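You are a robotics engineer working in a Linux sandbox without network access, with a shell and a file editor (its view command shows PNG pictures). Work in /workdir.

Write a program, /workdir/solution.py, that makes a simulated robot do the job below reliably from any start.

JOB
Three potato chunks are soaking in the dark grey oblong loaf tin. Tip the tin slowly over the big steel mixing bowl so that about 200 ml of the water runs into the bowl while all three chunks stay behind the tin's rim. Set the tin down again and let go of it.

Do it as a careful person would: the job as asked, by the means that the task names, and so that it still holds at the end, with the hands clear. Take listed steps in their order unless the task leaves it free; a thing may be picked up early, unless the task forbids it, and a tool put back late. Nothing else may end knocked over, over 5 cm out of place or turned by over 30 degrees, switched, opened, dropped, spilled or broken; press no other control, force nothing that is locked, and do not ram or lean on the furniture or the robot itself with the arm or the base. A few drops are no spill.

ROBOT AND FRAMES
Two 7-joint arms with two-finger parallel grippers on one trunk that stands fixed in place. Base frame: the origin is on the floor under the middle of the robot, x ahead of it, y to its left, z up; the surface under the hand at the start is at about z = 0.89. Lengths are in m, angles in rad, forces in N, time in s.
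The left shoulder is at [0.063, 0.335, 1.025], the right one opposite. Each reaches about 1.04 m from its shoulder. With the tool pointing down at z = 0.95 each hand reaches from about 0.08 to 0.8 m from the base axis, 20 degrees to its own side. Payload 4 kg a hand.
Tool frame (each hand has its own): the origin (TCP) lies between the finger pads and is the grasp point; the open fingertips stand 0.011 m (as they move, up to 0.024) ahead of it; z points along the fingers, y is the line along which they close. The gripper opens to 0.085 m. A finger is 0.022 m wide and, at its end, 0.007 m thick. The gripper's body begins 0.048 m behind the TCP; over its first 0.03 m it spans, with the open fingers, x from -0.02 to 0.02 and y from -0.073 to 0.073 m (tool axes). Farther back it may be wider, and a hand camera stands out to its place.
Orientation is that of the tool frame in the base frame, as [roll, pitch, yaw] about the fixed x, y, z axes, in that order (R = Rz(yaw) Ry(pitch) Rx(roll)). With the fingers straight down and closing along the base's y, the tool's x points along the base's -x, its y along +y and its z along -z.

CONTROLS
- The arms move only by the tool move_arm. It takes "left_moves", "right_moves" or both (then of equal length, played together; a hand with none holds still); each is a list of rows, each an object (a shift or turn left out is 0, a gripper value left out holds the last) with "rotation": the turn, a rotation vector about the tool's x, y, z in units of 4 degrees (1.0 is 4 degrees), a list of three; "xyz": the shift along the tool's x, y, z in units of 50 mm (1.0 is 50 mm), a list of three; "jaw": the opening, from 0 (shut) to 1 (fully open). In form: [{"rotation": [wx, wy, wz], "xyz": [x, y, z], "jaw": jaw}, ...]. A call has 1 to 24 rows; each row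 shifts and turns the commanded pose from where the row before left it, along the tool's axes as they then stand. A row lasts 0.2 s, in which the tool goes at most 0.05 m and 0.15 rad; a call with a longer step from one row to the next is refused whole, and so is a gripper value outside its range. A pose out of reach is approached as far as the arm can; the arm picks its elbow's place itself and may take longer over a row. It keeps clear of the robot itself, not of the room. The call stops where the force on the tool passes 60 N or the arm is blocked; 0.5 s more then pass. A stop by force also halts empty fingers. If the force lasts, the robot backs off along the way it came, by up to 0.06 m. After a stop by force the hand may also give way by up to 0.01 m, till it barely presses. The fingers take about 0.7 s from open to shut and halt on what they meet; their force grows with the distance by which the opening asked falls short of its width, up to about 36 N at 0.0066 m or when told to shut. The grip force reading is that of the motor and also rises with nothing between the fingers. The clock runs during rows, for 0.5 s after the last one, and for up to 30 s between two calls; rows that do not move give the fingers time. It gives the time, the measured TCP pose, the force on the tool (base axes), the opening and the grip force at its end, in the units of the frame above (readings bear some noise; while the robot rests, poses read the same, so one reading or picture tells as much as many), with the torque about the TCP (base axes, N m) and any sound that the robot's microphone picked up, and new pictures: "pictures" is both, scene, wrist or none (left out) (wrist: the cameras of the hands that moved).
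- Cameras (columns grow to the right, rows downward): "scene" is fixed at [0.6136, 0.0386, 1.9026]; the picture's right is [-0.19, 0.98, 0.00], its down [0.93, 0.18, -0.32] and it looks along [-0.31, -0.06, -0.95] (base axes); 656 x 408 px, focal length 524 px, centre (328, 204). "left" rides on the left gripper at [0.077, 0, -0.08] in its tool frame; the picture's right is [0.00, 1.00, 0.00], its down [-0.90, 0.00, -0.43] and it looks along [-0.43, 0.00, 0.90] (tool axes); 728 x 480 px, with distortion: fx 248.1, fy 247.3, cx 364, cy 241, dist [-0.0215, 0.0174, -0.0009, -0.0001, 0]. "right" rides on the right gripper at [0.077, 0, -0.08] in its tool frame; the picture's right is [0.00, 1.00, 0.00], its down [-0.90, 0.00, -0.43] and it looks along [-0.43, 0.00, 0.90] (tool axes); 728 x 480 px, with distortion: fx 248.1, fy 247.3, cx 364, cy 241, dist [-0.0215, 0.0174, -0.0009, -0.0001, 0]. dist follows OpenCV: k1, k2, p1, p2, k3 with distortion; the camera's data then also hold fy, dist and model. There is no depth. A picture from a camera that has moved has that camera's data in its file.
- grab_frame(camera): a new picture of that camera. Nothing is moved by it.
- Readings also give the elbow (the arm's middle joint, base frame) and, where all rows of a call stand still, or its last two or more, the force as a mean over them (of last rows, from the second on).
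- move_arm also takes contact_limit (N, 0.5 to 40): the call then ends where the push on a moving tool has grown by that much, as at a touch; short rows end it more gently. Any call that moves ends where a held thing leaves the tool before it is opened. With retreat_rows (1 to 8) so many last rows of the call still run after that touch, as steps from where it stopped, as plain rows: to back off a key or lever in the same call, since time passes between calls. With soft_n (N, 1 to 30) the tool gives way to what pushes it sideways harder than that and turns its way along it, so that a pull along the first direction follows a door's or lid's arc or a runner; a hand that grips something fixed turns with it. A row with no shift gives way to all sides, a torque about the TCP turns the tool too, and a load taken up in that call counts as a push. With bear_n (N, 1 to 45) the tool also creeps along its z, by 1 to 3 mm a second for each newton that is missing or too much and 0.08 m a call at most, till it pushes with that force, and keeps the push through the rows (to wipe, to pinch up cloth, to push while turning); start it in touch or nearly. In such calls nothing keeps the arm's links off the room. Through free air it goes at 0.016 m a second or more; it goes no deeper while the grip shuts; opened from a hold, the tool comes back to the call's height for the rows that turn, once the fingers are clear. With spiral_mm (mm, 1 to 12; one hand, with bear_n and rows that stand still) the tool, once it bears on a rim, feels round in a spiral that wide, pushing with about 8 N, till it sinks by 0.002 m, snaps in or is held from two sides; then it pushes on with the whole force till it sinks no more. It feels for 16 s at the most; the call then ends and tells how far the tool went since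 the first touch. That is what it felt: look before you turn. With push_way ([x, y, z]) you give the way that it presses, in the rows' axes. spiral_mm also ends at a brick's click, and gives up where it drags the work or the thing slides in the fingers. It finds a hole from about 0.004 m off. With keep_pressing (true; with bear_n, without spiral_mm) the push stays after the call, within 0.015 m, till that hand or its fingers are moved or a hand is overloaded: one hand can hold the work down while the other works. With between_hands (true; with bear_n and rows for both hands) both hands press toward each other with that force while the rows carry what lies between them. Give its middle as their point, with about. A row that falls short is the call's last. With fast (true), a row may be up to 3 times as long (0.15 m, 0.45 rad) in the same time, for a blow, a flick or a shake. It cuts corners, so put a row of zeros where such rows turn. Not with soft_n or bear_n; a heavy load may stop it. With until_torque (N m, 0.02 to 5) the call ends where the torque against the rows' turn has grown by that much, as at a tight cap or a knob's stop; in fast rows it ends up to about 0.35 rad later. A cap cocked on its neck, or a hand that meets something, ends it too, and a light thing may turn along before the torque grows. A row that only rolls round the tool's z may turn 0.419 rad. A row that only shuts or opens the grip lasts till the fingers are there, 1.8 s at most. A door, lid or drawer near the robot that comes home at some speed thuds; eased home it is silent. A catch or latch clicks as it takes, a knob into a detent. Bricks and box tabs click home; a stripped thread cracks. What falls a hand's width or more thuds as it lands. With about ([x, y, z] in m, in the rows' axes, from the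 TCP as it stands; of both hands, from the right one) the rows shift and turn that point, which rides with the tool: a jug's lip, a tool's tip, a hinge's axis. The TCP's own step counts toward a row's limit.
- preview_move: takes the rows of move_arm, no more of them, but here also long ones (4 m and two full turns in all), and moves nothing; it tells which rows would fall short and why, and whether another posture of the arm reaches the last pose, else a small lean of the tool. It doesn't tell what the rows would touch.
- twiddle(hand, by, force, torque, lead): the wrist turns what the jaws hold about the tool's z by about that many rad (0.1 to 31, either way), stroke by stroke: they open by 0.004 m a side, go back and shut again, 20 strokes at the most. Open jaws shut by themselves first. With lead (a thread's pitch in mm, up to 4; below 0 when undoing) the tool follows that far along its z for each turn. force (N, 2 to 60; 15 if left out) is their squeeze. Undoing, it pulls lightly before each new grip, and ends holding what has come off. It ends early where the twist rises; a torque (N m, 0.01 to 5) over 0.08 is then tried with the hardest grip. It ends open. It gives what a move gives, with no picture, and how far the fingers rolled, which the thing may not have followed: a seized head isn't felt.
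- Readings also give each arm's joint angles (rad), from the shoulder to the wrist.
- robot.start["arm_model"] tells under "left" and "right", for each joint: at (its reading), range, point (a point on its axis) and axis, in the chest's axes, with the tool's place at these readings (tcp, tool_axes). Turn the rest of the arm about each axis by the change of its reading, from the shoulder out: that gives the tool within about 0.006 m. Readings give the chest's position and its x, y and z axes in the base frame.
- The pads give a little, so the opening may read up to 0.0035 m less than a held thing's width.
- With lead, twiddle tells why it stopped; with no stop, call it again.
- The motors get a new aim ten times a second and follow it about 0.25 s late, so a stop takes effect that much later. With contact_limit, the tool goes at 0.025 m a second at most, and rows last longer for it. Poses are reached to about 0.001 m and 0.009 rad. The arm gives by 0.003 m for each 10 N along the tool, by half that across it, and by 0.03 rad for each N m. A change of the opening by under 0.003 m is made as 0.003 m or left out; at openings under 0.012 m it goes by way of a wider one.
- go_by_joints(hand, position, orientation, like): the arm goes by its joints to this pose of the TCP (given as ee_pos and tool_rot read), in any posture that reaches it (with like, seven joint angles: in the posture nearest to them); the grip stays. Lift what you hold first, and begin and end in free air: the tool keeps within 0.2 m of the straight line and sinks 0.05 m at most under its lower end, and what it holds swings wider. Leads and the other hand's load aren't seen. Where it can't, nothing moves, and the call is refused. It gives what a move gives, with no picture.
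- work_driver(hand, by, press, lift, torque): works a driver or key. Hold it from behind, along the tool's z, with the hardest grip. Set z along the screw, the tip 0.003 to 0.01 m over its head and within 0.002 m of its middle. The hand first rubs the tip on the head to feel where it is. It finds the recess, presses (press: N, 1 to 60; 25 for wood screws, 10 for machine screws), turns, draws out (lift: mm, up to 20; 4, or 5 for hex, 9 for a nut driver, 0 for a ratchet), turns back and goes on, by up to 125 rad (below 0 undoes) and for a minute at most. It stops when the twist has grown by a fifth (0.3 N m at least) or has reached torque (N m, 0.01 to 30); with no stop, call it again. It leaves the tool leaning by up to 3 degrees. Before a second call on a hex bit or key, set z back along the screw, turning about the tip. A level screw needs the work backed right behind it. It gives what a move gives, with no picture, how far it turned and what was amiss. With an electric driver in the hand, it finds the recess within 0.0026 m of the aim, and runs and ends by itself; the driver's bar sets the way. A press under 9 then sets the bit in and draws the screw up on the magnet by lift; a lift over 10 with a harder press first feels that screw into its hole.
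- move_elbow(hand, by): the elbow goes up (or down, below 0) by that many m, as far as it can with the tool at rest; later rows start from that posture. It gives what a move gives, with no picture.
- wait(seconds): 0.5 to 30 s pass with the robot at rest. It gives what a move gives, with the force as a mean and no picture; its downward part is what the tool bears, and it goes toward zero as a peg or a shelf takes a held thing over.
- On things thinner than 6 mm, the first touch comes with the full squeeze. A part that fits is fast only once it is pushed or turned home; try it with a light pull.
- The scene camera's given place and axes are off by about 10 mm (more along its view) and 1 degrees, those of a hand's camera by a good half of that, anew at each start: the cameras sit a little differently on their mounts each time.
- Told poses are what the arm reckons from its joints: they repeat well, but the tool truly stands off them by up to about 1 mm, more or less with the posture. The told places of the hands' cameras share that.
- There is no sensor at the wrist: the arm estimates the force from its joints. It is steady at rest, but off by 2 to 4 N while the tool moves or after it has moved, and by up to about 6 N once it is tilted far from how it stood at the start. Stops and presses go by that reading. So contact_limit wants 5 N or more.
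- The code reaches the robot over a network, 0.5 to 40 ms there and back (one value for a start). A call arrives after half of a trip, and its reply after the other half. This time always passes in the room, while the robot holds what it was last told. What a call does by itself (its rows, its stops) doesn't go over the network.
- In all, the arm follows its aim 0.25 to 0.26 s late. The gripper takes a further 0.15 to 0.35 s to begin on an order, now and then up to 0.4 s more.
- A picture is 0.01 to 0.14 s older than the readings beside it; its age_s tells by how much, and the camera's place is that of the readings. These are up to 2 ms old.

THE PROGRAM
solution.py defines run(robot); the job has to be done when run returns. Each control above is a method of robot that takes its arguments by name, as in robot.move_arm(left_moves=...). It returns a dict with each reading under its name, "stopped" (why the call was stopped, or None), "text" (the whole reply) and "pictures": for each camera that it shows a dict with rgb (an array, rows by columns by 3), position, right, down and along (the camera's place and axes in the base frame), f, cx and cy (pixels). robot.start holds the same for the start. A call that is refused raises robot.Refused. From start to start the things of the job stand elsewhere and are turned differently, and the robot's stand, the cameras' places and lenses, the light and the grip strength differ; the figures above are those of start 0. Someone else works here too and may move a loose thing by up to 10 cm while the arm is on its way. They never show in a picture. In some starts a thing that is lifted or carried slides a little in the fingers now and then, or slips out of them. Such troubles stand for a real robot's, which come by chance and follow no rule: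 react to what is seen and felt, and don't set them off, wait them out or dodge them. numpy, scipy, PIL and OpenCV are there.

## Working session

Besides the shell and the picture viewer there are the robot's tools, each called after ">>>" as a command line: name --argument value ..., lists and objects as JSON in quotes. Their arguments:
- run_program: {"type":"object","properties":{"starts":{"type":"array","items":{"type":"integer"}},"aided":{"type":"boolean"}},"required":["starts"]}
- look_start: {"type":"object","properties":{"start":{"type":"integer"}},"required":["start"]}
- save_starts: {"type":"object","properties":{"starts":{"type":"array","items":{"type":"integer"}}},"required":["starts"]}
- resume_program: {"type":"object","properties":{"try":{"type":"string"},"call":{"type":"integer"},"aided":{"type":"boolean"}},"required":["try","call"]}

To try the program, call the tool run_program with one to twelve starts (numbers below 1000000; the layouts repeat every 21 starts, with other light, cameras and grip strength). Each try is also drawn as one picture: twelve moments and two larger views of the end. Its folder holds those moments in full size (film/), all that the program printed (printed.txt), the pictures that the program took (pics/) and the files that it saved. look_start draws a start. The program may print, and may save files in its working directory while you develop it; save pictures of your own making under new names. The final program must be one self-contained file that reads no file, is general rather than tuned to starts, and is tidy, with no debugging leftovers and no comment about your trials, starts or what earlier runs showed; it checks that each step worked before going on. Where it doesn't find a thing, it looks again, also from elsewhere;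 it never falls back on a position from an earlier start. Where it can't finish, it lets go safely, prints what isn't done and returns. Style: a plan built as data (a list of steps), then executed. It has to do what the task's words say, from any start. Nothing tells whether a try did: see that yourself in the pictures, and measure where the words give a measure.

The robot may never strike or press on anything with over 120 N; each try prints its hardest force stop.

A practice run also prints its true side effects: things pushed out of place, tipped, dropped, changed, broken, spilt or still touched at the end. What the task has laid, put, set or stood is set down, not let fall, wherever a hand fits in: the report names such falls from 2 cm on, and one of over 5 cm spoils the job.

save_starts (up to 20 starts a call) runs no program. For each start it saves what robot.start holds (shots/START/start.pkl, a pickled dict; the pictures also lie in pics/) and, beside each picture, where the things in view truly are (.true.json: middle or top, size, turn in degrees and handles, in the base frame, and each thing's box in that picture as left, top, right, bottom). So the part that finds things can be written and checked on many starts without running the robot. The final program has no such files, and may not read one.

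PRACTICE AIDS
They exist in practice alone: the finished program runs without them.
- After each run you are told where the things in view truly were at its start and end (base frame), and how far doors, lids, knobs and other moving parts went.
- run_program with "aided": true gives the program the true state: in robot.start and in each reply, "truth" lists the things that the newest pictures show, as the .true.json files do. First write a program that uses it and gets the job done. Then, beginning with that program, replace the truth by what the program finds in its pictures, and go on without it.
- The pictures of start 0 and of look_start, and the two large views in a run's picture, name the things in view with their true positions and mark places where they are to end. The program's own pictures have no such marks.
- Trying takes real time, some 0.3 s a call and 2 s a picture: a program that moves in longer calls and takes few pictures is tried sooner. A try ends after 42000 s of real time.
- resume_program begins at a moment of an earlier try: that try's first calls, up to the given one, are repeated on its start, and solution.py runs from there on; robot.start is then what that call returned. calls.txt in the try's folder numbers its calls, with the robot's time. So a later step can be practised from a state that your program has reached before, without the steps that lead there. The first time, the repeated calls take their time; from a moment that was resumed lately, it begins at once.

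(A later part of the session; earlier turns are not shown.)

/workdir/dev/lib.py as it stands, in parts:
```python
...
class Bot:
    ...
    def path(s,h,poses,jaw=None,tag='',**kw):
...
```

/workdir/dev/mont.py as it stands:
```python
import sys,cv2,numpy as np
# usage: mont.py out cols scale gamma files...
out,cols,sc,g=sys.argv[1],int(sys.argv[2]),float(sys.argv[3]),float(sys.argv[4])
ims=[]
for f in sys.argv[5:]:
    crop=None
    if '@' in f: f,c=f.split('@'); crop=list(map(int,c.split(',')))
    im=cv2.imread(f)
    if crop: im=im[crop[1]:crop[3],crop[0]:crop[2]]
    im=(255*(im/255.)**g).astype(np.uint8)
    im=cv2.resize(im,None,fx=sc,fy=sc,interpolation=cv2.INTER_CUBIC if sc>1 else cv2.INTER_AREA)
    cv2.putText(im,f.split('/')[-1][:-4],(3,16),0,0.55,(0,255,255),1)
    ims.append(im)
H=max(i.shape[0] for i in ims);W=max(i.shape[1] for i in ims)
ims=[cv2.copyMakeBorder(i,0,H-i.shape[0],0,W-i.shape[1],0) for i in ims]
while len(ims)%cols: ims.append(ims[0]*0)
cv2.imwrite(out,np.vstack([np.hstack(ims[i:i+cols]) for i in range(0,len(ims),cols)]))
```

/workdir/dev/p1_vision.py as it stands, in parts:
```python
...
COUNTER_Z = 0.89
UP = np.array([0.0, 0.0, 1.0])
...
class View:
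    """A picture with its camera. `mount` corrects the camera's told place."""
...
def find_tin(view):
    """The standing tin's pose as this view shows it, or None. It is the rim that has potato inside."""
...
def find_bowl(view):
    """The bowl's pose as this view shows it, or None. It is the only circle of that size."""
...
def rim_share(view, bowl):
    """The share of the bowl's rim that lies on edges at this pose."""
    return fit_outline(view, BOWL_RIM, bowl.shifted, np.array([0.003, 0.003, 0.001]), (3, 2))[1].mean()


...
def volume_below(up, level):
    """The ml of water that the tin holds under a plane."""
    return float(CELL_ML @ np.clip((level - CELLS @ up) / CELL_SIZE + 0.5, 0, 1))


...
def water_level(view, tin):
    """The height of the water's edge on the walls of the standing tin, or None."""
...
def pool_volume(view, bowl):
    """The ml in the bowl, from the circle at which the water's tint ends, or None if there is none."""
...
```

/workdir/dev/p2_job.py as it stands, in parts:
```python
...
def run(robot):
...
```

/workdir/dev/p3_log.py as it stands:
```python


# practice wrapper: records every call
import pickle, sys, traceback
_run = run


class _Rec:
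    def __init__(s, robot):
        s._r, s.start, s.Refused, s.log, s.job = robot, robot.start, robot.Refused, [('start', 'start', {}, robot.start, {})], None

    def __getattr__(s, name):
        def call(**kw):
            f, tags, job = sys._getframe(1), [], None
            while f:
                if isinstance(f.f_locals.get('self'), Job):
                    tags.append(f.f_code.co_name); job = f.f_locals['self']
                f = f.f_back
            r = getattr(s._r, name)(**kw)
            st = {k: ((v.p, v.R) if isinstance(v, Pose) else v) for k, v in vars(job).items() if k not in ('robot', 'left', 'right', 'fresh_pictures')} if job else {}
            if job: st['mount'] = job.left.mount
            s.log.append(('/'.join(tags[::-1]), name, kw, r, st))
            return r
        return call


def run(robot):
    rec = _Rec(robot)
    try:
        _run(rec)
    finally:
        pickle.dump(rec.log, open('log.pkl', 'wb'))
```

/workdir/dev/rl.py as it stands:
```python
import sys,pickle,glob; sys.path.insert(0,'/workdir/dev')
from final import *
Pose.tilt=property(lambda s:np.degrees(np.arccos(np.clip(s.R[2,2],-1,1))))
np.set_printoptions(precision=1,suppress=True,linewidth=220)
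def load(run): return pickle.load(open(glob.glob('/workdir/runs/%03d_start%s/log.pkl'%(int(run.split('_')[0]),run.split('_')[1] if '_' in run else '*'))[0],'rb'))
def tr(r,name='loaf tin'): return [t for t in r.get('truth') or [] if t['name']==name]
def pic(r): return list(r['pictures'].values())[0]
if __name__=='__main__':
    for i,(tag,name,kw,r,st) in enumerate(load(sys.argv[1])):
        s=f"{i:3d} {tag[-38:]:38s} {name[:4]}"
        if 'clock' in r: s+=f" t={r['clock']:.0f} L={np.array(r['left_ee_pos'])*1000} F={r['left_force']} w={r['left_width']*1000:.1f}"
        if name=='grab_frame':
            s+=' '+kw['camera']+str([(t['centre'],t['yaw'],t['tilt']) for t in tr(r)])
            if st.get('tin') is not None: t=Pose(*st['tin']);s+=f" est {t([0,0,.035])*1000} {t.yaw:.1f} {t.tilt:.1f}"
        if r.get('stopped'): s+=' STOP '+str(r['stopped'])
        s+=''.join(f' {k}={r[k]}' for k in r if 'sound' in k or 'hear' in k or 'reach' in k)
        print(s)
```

View /workdir/runs/015_start14/film.png

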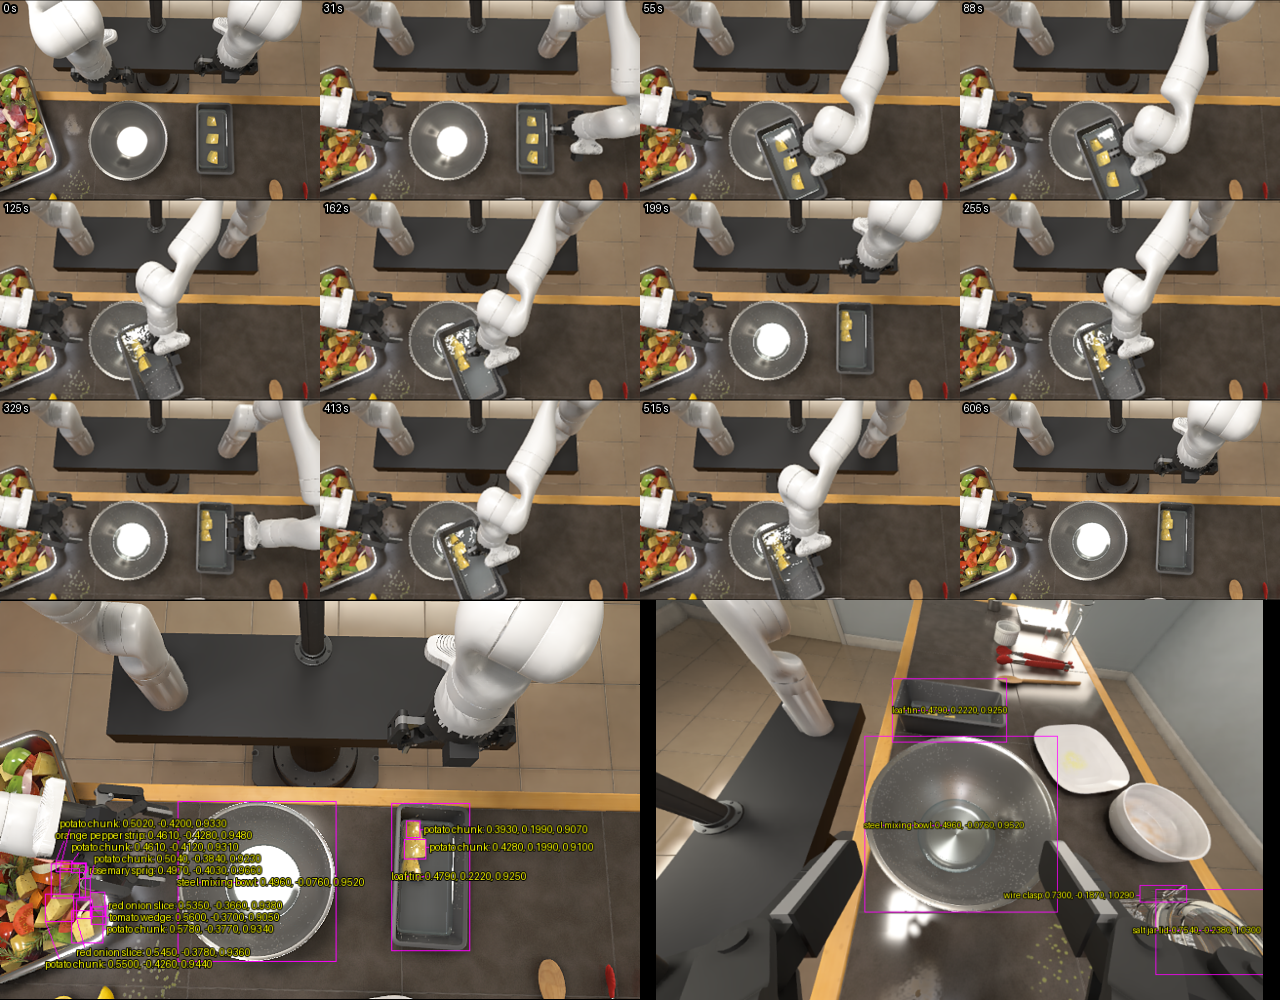

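```bash
cd /workdir/dev; cat > x1.py <<'E'
from rl import *
import json,os
from multiprocessing import Pool
def view(f):
    p=json.load(open(f[:-3]+'json'));p['rgb']=cv2.imread(f)[:,:,::-1].copy();return View(p)
def one(run):
    d='/workdir/runs/%03d_start%s/pics/'%(int(run.split('_')[0]),run.split('_')[1]);out=[];bowl=None
    for f in sorted(glob.glob(d+'*.png')):
        n=os.path.basename(f)[:-4]
        if n.startswith('000') or 'scene' in n: continue
        v=view(f)
        if 'left' in n:
            t=find_tin(v);h=t and water_level(v,t)
            out.append(f"L{n[:3]}:{h*1000:.1f}={volume_below(UP,h):.0f}" if h else f'L{n[:3]}:none')
        else:
            if bowl is None: bowl=find_bowl(v);out.append(f'bowl z{(bowl.p[2]-COUNTER_Z)*1000:.0f} {bowl.p[:2]*1000}')
            ml=pool_volume(v,bowl);s=rim_share(v,bowl)
            out.append(f"r{n[:3]}:{ml or 0:.0f}"+(f'(b{s:.2f})' if s<.6 else ''))
    return run+' '+' '.join(out)
if __name__=='__main__':
    with Pool(2) as P:
        for s in P.map(one,sys.argv[1:]): print(s,'\n')
E
python x1.py 15_14 15_15 15_16 15_17 15_18 15_19 15_20; P=../runs/015_start14/pics; python mont.py m.png 3 1.0 0.8 $P/008_left.png@130,0,610,400 $P/107_left.png@130,0,610,400 $P/293_left.png@130,0,610,400 $P/053_right.png@200,0,680,400 $P/076_right.png@200,0,680,400 $P/149_right.png@200,0,680,400
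```

```text
15_14 bowl z10 [484.3 -76. ] r004:0(b0.59) L008:31.8=529 L012:31.8=530 r013:0 r016:0 r020:0 r034:0(b0.55) r039:0(b0.59) r044:0(b0.52) r053:0(b0.57) r058:0 r063:0(b0.56) r076:174 r085:182 r095:182(b0.54) L107:23.3=369 L111:23.3=369 r112:182(b0.55) r114:178(b0.58) r118:182(b0.55) r131:178(b0.53) r135:178(b0.58) r141:182(b0.53) r149:194(b0.53) r158:186(b0.51) L170:23.1=365 L173:23.0=363 r174:190(b0.57) r176:190(b0.57) r180:190(b0.55) r192:190(b0.52) r197:190(b0.57) r202:190(b0.53) r210:194(b0.54) r219:194(b0.51) L230:22.9=362 L234:22.9=361 r235:194(b0.54) r237:190 r240:194(b0.57) r253:194(b0.59) r257:198 r262:194 r270:211 r279:202(b0.53) L290:22.1=347 L293:22.1=346 

15_15 bowl z2 [ 477.5 -128.1] r004:0 L008:29.5=485 L012:29.8=491 r013:0 r016:0 r020:0 r034:0 r039:0 r046:0 r059:148 r071:186 r080:190 r089:206 r099:202 L111:18.1=274 L115:18.1=275 

15_16 bowl z0 [ 558.4 -125.2] r004:0 L008:29.4=483 L012:29.3=481 r013:0 r016:0 r020:0 r034:0 r039:0 r046:0 r059:159 r070:182 r081:206 r091:202 L103:18.5=282 L107:18.5=282 

15_17 bowl z-3 [ 492.  -177.8] r004:0 L008:30.3=501 L012:30.7=508 r013:0 r016:0 r020:0 r034:0 r039:0 r046:0 r059:97 r072:202 r082:198 L096:19.0=291 L100:19.1=292 

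15_18 bowl z11 [ 474.8 -150.7] r004:0 L008:35.0=591 L012:35.0=590 r013:0 r016:0 r020:0 r034:0 r039:0 r044:0 r057:130 r069:194 r079:194 L092:24.4=388 L096:24.5=391 

15_19 bowl z4 [ 489.7 -170.5] r004:0 L008:30.6=507 L012:30.5=503 r013:0 r016:0 r020:0 r034:0 r039:0 r046:0 r060:137 r072:194 r082:194 L094:19.5=299 L098:19.4=298 

15_20 bowl z6 [ 499.3 -215.5] r004:0 L008:35.4=600 L012:35.3=597 r013:0 r016:0 r020:0 L033:35.5=601 L037:35.3=598 r038:0 r041:0 r045:0 L059:35.6=604 L063:35.2=594 r064:0 r066:0 r070:0 r084:0 r090:0 r097:0 r107:130 r117:190 L137:25.1=403 L140:26.2=423 L146:25.5=409 L149:25.3=405 
```

View /workdir/dev/m.png

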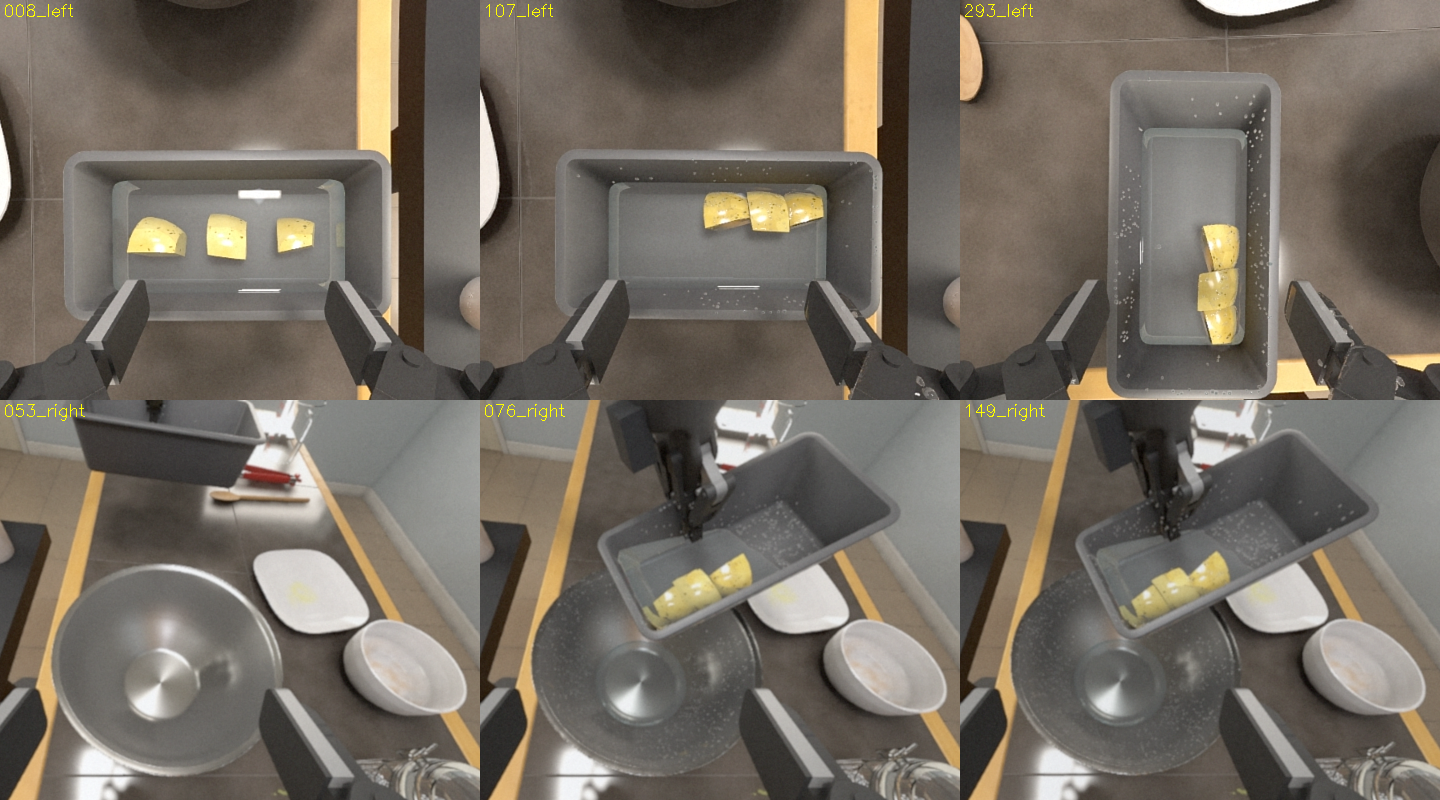

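```bash
cd /workdir; cat dev/build.sh; wc -l dev/p1_vision.py dev/p2_job.py solution.py; cat dev/p2_job.py
```

```text
#!/bin/bash
cd /workdir; cat dev/p1_vision.py dev/p2_job.py > dev/final.py
if [ "$1" = log ]; then cat dev/final.py dev/p3_log.py > solution.py; else cp dev/final.py solution.py; fi
python -c "import sys;sys.path.insert(0,'/workdir');import solution"
  460 dev/p1_vision.py
  481 dev/p2_job.py
  941 solution.py
 1882 total


# ---------------------------------------------------------------- moving

class Setback(Exception):
    """A step did not work. `resume` names the step to go on from; without one the job is given up."""

    def __init__(self, why, resume=None):
        super().__init__(why)
        self.resume = resume


FREE = (0.035, 7.0)      # the most that one row shifts (m) and turns (degrees)
LOADED = (0.018, 2.0)
RAISED = (0.012, 1.0)
MOST_ROWS = 24
FREE_Z = 1.17            # a hand is clear of the things on the counter at this height


class Arm:
    def __init__(self, robot, side):
        self.robot, self.side = robot, side
        self.mount = np.zeros(6)
        self.read(robot.start)
        self.parked = self.pose
        self.lens = self.pose.inverse() * View(robot.start["pictures"][side]).told

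    def read(self, reply):
        turned = Rotation.from_euler("xyz", reply[f"{self.side}_tool_rot"]).as_matrix()
        self.pose = Pose(np.asarray(reply[f"{self.side}_ee_pos"], float), turned)
        self.width = reply[f"{self.side}_width"]
        return reply.get("stopped")

    def send(self, rows, **options):
        return self.read(self.robot.move_arm(**{f"{self.side}_moves": rows}, **options))

    def follow(self, path, pace, jaw=None, **options):
        """Go along path(0..1), starting and ending softly. Returns why it was stopped, or None."""
        samples = [self.pose] + [path(share) for share in np.linspace(0, 1, 13)[1:]]
        length = np.sum([a.gap(b) for a, b in zip(samples, samples[1:])], axis=0)
        needed = max(2, np.max(length / pace) * np.pi / 2)
        legs = int(np.ceil(needed / MOST_ROWS))
        count = int(np.ceil(needed / legs))
        for leg in range(legs):
            rows, last = [], self.pose
            for eased in (1 - np.cos(np.pi * np.arange(1, count + 1) / count)) / 2:
                pose = path((leg + eased) / legs)
                step, last = last.inverse() * pose, pose
                rows.append({"xyz": (step.p / 0.05).tolist(),
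                             "rotation": (Rotation.from_matrix(step.R).as_rotvec(degrees=True) / 4).tolist()})
            if jaw is not None:
                rows[0]["jaw"] = jaw
            stopped = self.send(rows, **options)
            if stopped:
                return stopped
        return None

    def move(self, target, pace=FREE, **options):
        start = self.pose
        return self.follow(lambda share: start.towards(target, share), pace, **options)

    def reach(self, target, within=0.01, **options):
        """Go to a pose through free air."""
        stopped = self.move(target, **options)
        if stopped or self.pose.gap(target)[0] > within:
            raise Setback(f"the {self.side} hand did not get to its place ({stopped or 'out of reach'})", "find")

    def park(self):
        """Rise, and return to the pose and the posture in which the arm began."""
        if self.pose.gap(self.parked)[0] > 0.01:
            self.move(self.pose.shifted(max(0, FREE_Z - self.pose.p[2]) * UP))
            place, turned, joints = (list(self.robot.start[f"{self.side}_{name}"])
                                     for name in ("ee_pos", "tool_rot", "joint angles"))
            with suppress(self.robot.Refused):
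                self.read(self.robot.go_by_joints(hand=self.side, position=place, orientation=turned, like=joints))

    def set_jaw(self, opening):
        self.send([{"jaw": opening}])

    def rest(self, seconds):
        self.read(self.robot.wait(seconds=seconds))

    def look(self, settle=0.8):
        if settle:
            self.rest(settle)
        return View(self.robot.grab_frame(camera=self.side)["pictures"][self.side], self.mount)

    def look_from(self, eye, at, top):
        """Take a picture from the point `eye`, with the direction `top` upward in it."""
        along = unit(at - eye)
        right = unit(np.cross(along, top))
        camera = Pose(eye, np.column_stack([right, np.cross(along, right), along]))
        self.reach(camera * self.lens.inverse(), within=0.1, jaw=1.0)
        return self.look()


# ---------------------------------------------------------------- the way of pouring

# The tin pours over its near right corner and points away from the right hand's camera.
POUR_YAW = 25
POUR_AXIS = np.array([np.sin(np.radians(15)), -np.cos(np.radians(15)), 0])
LIP_PLACE = np.array([-0.005, -0.02, 0])
STEEPEST = 40
CARRY_HEIGHT = 0.17
UNDERSIDE = np.vstack([rectangle(np.add(cavity_half(z), 0.005), 0, z, 0.01)[0] for z in (0, 0.02, 0.04)])

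# The corner is a notched weir: its flow goes with the 2.5th power of the water that stands over the lip.
HOLD_SECONDS = 6
DRAIN = 3.6e-4 * (HOLD_SECONDS + 1.5)


def tipped(degrees):
    return turn(UP, POUR_YAW) @ turn(POUR_AXIS, degrees)


def tilt_keeping(ml):
    """The tilt at which the tin holds that much."""
    ml = np.clip(ml, volume_kept(tipped(STEEPEST)), volume_kept(tipped(0)))
    return brentq(lambda degrees: volume_kept(tipped(degrees)) - ml, 0, STEEPEST, xtol=0.01)


def excess_for(ml):
    """The ml that have to stand over the lip for that much to run out during one hold."""
    return brentq(lambda excess: excess - (excess ** -1.5 + DRAIN) ** (-2 / 3) - max(ml, 1), 1, 2000)


def pouring_pose(bowl, degrees):
    """The tipped tin with its lip over the bowl, as low as its underside clears the rim and the counter's things."""
    R = tipped(degrees)
    points = (UNDERSIDE - LIP) @ R.T + LIP_PLACE
    lowest = np.interp(np.hypot(points[:, 0], points[:, 1]), [0.09, 0.105, 0.16, 0.22],
                       [BOWL_HEIGHT - 0.025, BOWL_HEIGHT + 0.024, BOWL_HEIGHT + 0.024, CARRY_HEIGHT])
    lip = np.append((bowl.p + LIP_PLACE)[:2], COUNTER_Z + np.max(lowest - points[:, 2]))
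    return Pose(lip - R @ LIP, R)


# ---------------------------------------------------------------- the job

WANTED_ML = 200
NEAR_ML = 10                     # pouring ends this near to the wanted amount
SHORT_ML = 20                    # if more than this is missing in the end, the tin is taken up again
OVER_ML = 35                     # more than this over the wanted amount is reported
MARGINS_ML = (55, 9, 4, 2, 0)    # each helping aims this much short of the wanted amount
LEAST_HELPING_ML = 8
MOST_MISJUDGED_ML = 35           # how far the sight of the bowl may overrule the tin's tilt

# The left hand pinches the tin's left wall deep under the rim, leaning so that the tin hangs level.
GRIP = Pose(np.array([-0.02, 0.054, 0.036]), turn([1, 0, 0], -13.5) @ np.diag([1.0, -1.0, -1.0]))
GRIP_SHIFTS = (0, 0.015, -0.015, 0.03)     # other places along the wall, where a chunk is in the way
GRIP_JAW = 0.3
STAND_OFF = [0, 0, -0.08, 0, 0, 0]
LIFT_STEPS = 8
LEAST_SWING = 1.7        # degrees of swing in the fingers from which the tin is set right

# As the tin slides down, its rim wedges the fingers apart: their opening tells how far it has sunk.
FIRM_WIDTHS = (0.003, 0.0076)
SINKING = ([0.0065, 0.0078, 0.0088, 0.0105], [0.0, 0.012, 0.023, 0.030])
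HANGING = 0.018          # sunk further than this, the tin hangs by its rim and is set down without delay


class Job:
    """The left hand handles the tin. The right hand's camera watches the bowl and the held tin."""

    def __init__(self, robot):
        self.robot = robot
        self.left, self.right = Arm(robot, "left"), Arm(robot, "right")
        self.fresh_pictures = robot.start["pictures"]
        self.tin = self.bowl = None
        self.home = None         # where the tin was taken from
        self.grasp = None        # the tin's pose in the hand, while it is held
        self.sunk = self.tilt = 0.0
        self.missed_grips = 0
        self.least_rim_share = 0.48
        self.water = None        # ml in the tin and the bowl together
        self.poured = 0.0
        self.short = True        # whether water was still wanted when the tin was last gauged
        self.chunk_areas = []

    # -- looking

    def survey_views(self):
        pictures, self.fresh_pictures = self.fresh_pictures, {}
        for camera in ("left", "right", "scene"):
            if camera in pictures:
                yield View(pictures[camera])
        for x, y in ((0.45, 0.2), (0.42, 0.35), (0.6, 0.25)):
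            self.left.park()
            yield self.left.look_from(np.array([x, y, 1.36]), np.array([x, y - 0.1, COUNTER_Z]), [0, -1, 0])
            yield View(self.robot.grab_frame(camera="scene")["pictures"]["scene"])

    def find(self):
        tin = bowl = None
        for view in self.survey_views():
            tin, bowl = tin or find_tin(view), bowl or find_bowl(view)
            if tin and bowl:
                self.tin, self.bowl = on_counter(*tin.p[:2], tin.yaw), bowl
                return
        raise Setback("the bowl is not to be seen" if tin else "the tin is not to be seen standing")

    def watch(self):
        for _ in range(4):
            foot = on_counter(*self.bowl.p[:2])
            view = self.right.look_from(foot([-0.04, -0.14, 0.39]), foot([0, 0.06, 0.04]), [0, 1, 0])
            bowl = find_bowl(view)
            if bowl is None or rim_share(view, bowl) < 0.55:
                break
            self.bowl = bowl
            if np.linalg.norm((bowl.p - foot.p)[:2]) < 0.025:
                return
        raise Setback("the bowl is not where it was", "find")

    def tin_stayed(self, seen_before, share_before):
        seen, share = fit_tin(self.right.look(0), seen_before)
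        return share > 0.6 * share_before and seen.gap(seen_before)[0] < 0.008

    def inspect_tin(self):
        """Look into the standing tin from two sides, till two sights of the water's level agree.

        Returns the ml in the tin and the area of its chunks.
        """
        self.left.park()
        levels = []
        for aside in (0, 0.015, -0.015, 0.025, -0.025):
            views, sightings = [], []
            for top in (-self.tin.R[:, 1], self.tin.R[:, 0]):
                views.append(self.left.look_from(self.tin([aside, aside, 0.255]), self.tin.p, top))
                sightings.append(find_tin(views[-1]))
                if sightings[-1] is None:
                    raise Setback("the tin is not where it was", "find")
            shift, self.tin = self.tin.gap(sightings[-1])[0], on_counter(*sightings[-1].p[:2], sightings[-1].yaw)
            agreed = calibrate(views, sightings)
            if agreed and shift < 0.04:
                self.left.mount, self.tin = agreed
                levels = sorted(levels + list(filter(None, map(water_level, views, sightings))))
                gaps = np.diff(levels)
                if len(gaps) and gaps.min() < 0.0015:
                    level = levels[gaps.argmin()] + gaps.min() / 2
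                    return volume_below(UP, level), max(map(chunk_area, views, sightings))
        raise Setback("the water in the tin cannot be measured")

    def gauge(self):
        in_tin, area = self.inspect_tin()
        self.chunk_areas.append(area)
        if self.water and self.poured:
            self.poured = max(self.water - in_tin, 0.0)
        else:
            self.water = in_tin + self.poured
        self.short = self.poured < WANTED_ML - SHORT_ML

    def track_tin(self, settle=0.8):
        """Look at the held tin, and set it right if it has swung in the fingers. Returns the view."""
        for step_back in (0, 0.02):
            if step_back:
                self.right.reach(self.right.pose.shifted(step_back * UP))
            view = self.right.look(settle)
            self.left.rest(0.5)
            self.feel_tin()
            swing = find_swing(view, self.left.pose, self.grasp)
            if step_back:
                self.right.reach(self.right.pose.shifted(-step_back * UP))
            if swing is not None:
                break
        if swing is not None and abs(swing) > LEAST_SWING:
            print(f"The tin has swung by {abs(swing):.0f} degrees in the fingers.")
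            intended = self.tin
            self.grasp = Pose(np.zeros(3), turn([0, 1, 0], swing)) * self.grasp
            self.feel_tin()
            self.bring_to(intended, (0.004, 0.5))
        return view

    def look_over_bowl(self, settle):
        """Look at the held tin and the bowl under it. Returns the view."""
        view = self.track_tin(settle)
        if rim_share(view, self.bowl) < self.least_rim_share:
            self.least_rim_share *= 0.85
            raise Setback("the bowl does not show under the tin", "carry")
        return view

    # -- handling

    def feel_tin(self):
        """Make sure that the tin is still between the fingers, and reckon its pose from the hand's."""
        if self.left.width < FIRM_WIDTHS[0]:
            self.let_go()
            self.water = None
            raise Setback("the tin slipped out of the fingers", "find")
        further = np.interp(self.left.width, *SINKING) - self.sunk
        if further > 0.002:
            self.sunk, self.grasp = self.sunk + further, self.grasp.shifted([0, 0, further])
        self.tin = self.left.pose * self.grasp

    def holds_firmly(self):
        return FIRM_WIDTHS[0] < self.left.width < FIRM_WIDTHS[1]

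    def check_hold(self):
        if not self.holds_firmly():
            raise Setback("the tin has slid down in the fingers", "gauge")

    def bring(self, path, pace):
        """Take the held tin along path(0..1)."""
        hand = self.grasp.inverse()
        stopped = self.left.follow(lambda share: path(share) * hand, pace)
        self.feel_tin()
        if stopped or self.left.pose.gap(path(1) * hand)[0] > 0.015:
            raise Setback(f"the tin did not get to its place ({stopped or 'out of reach'})", "find")

    def bring_to(self, target, pace=LOADED):
        start = self.tin
        self.bring(lambda share: start.towards(target, share), pace)

    def hover(self, spot):
        """Bring the tin over a spot, unless it is there."""
        if np.linalg.norm((spot.p - self.tin.p)[:2]) > 0.025:
            self.bring_to(spot.shifted(CARRY_HEIGHT * UP))

    def tip(self, degrees, rate):
        """Tip the tin about its lip, by at most `rate` degrees a second."""
        start, self.tilt = self.tilt, max(degrees, 0.0)
        self.bring(lambda share: pouring_pose(self.bowl, start + share * (self.tilt - start)), (0.01, rate / 5))

    def lower(self, spot):
        """Let the held tin down over a spot till it bears on something. Returns its height over the counter."""
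        self.left.move(spot.shifted(-0.02 * UP) * self.grasp.inverse(), (0.003, 1), contact_limit=15)
        self.feel_tin()
        return self.tin.p[2] - COUNTER_Z

    def grip(self):
        hand = self.tin * GRIP.shifted([GRIP_SHIFTS[self.missed_grips % len(GRIP_SHIFTS)], 0, 0])
        sighting = match_tin(self.right.look(0), [self.tin])
        self.left.reach(hand.nudged(STAND_OFF), jaw=GRIP_JAW)
        if not self.tin_stayed(*sighting):
            raise Setback("the tin has been moved", "gauge")
        if not self.left.move(hand, (0.005, 1), contact_limit=10) and self.tin_stayed(*sighting):
            self.left.set_jaw(0.0)
        if not self.holds_firmly():
            self.let_go()
            self.missed_grips += 1
            raise Setback("the fingers did not shut on the tin's wall", "gauge")
        self.home, self.grasp = self.tin, self.left.pose.inverse() * self.tin

    def lift(self):
        """Lift a little at a time, and feel after each rise whether the hold is still firm."""
        for height in np.linspace(0, CARRY_HEIGHT, LIFT_STEPS + 1)[1:]:
            self.bring_to(self.home.shifted(height * UP), RAISED)
            self.check_hold()

    def carry(self):
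        self.level()
        self.hover(self.home)
        self.watch()
        self.left.rest(0.5)
        self.feel_tin()
        self.check_hold()
        self.bring_to(pouring_pose(self.bowl, 0))
        self.look_over_bowl(0.8)
        self.check_hold()

    def hold_back(self, kept, rate):
        """Tilt the tin just short of where that many ml run over. Returns the ml that the calm bowl shows."""
        self.tip(tilt_keeping(kept) - 3, rate)
        return pool_volume(self.look_over_bowl(3), self.bowl)

    def pour(self):
        """Pour in ever smaller helpings, and learn from the bowl how far the tilt misjudges each."""
        shown = self.hold_back(self.water - self.poured, 5)
        unshown = self.poured - shown if shown and abs(self.poured - shown) < MOST_MISJUDGED_ML else 0.0
        misjudged = 0.0
        for margin in MARGINS_ML:
            missing = WANTED_ML - self.poured
            if missing < NEAR_ML:
                return
            self.check_hold()
            helping = max(missing - margin, LEAST_HELPING_ML)
            before, in_tin = self.poured, self.water - self.poured
            self.poured += helping
            self.tip(tilt_keeping(in_tin - misjudged - excess_for(helping)), 1)
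            self.left.rest(HOLD_SECONDS)
            hand, grasp = self.left.pose, self.grasp
            shown = self.hold_back(in_tin - misjudged - helping, 2)
            if shown:
                self.poured = shown + unshown
                kept = max(volume_kept((hand * held).R) for held in (grasp, self.grasp))
                misjudged = in_tin - kept - excess_for(self.poured - before)
                misjudged = np.clip(misjudged, -MOST_MISJUDGED_ML, MOST_MISJUDGED_ML)

    def level(self):
        if self.tilt:
            self.tip(0, 6)
            self.left.rest(2)

    def set_down(self):
        """Set the tin where it stood, or beside that place if something is in the way."""
        away = unit((self.home.p - self.bowl.p) * [1, 1, 0])
        for shift in (0, 0.04, 0.08):
            spot = self.home.shifted(shift * away)
            if np.linalg.norm((spot(TIN_RIM[0]) - self.bowl.p)[:, :2], axis=1).min() < BOWL_RADIUS + 0.01:
                continue
            self.hover(spot)
            if self.tin.p[2] > COUNTER_Z + 0.06:
                self.bring_to(spot.shifted(0.05 * UP), RAISED)
                if self.sunk < HANGING:
                    self.track_tin()
            if self.lower(spot) < 0.035:
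                self.tin = spot
                return
            self.bring_to(spot.shifted(CARRY_HEIGHT * UP), RAISED)
        raise Setback("the tin did not come down on the counter")

    def let_go(self):
        self.grasp, self.sunk, self.tilt = None, 0.0, 0.0
        self.left.set_jaw(GRIP_JAW)
        self.left.move(self.left.pose.nudged(STAND_OFF))

    def confirm(self):
        self.gauge()
        print(f"By the tin's level, {self.poured:.0f} ml have been poured.")
        if self.chunk_areas[-1] < 0.7 * self.chunk_areas[0]:
            raise Setback("a chunk seems to be missing from the tin")
        if self.poured > WANTED_ML + OVER_ML:
            raise Setback("that is too much")
        if self.short:
            raise Setback("that is too little", "grip")

    def clear(self):
        self.left.park()

    def put_back(self):
        """Set a held tin down and let go of it, whatever step has failed."""
        try:
            if self.grasp:
                self.level()
                self.set_down()
        except (Setback, self.robot.Refused):
            with suppress(Setback, self.robot.Refused):
                if self.grasp:
                    self.lower(on_counter(*self.tin.p[:2], self.tin.yaw))
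        if self.grasp:
            self.let_go()


# Name, what it does, action, and whether it is needed only while the bowl is short of water.
PLAN = [
    ("find", "find the tin and the bowl", Job.find, False),
    ("watch", "get a view into the bowl", Job.watch, False),
    ("gauge", "measure the water in the tin", Job.gauge, False),
    ("grip", "grip the tin's wall", Job.grip, True),
    ("lift", "lift the tin", Job.lift, True),
    ("carry", "carry the tin over the bowl", Job.carry, True),
    ("pour", f"pour {WANTED_ML} ml into the bowl", Job.pour, True),
    ("level", "tip the tin back", Job.level, True),
    ("set down", "set the tin down", Job.set_down, True),
    ("let go", "let go of the tin", Job.let_go, True),
    ("confirm", "confirm the amount and the chunks", Job.confirm, False),
    ("clear", "take the hand clear", Job.clear, False),
]
MOST_SETBACKS = 12


def run(robot):
    job = Job(robot)
    names = [step[0] for step in PLAN]
    index = setbacks = 0
    while index < len(PLAN):
        name, _, action, only_if_short = PLAN[index]
        try:
            if job.short or not only_if_short:
                action(job)
            index += 1
        except (Setback, robot.Refused) as trouble:
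            print(f"Step '{name}': {trouble}.")
            setbacks += 1
            resume = getattr(trouble, "resume", None) if setbacks <= MOST_SETBACKS else None
            if resume != "carry":
                job.put_back()
            if resume is None:
                job.clear()
                undone = "; ".join(step[1] for step in PLAN[index:-1])
                print(f"Not done: {undone}. About {job.poured:.0f} ml have been poured.")
                return
            index = names.index(resume)
    print("Done.")
```

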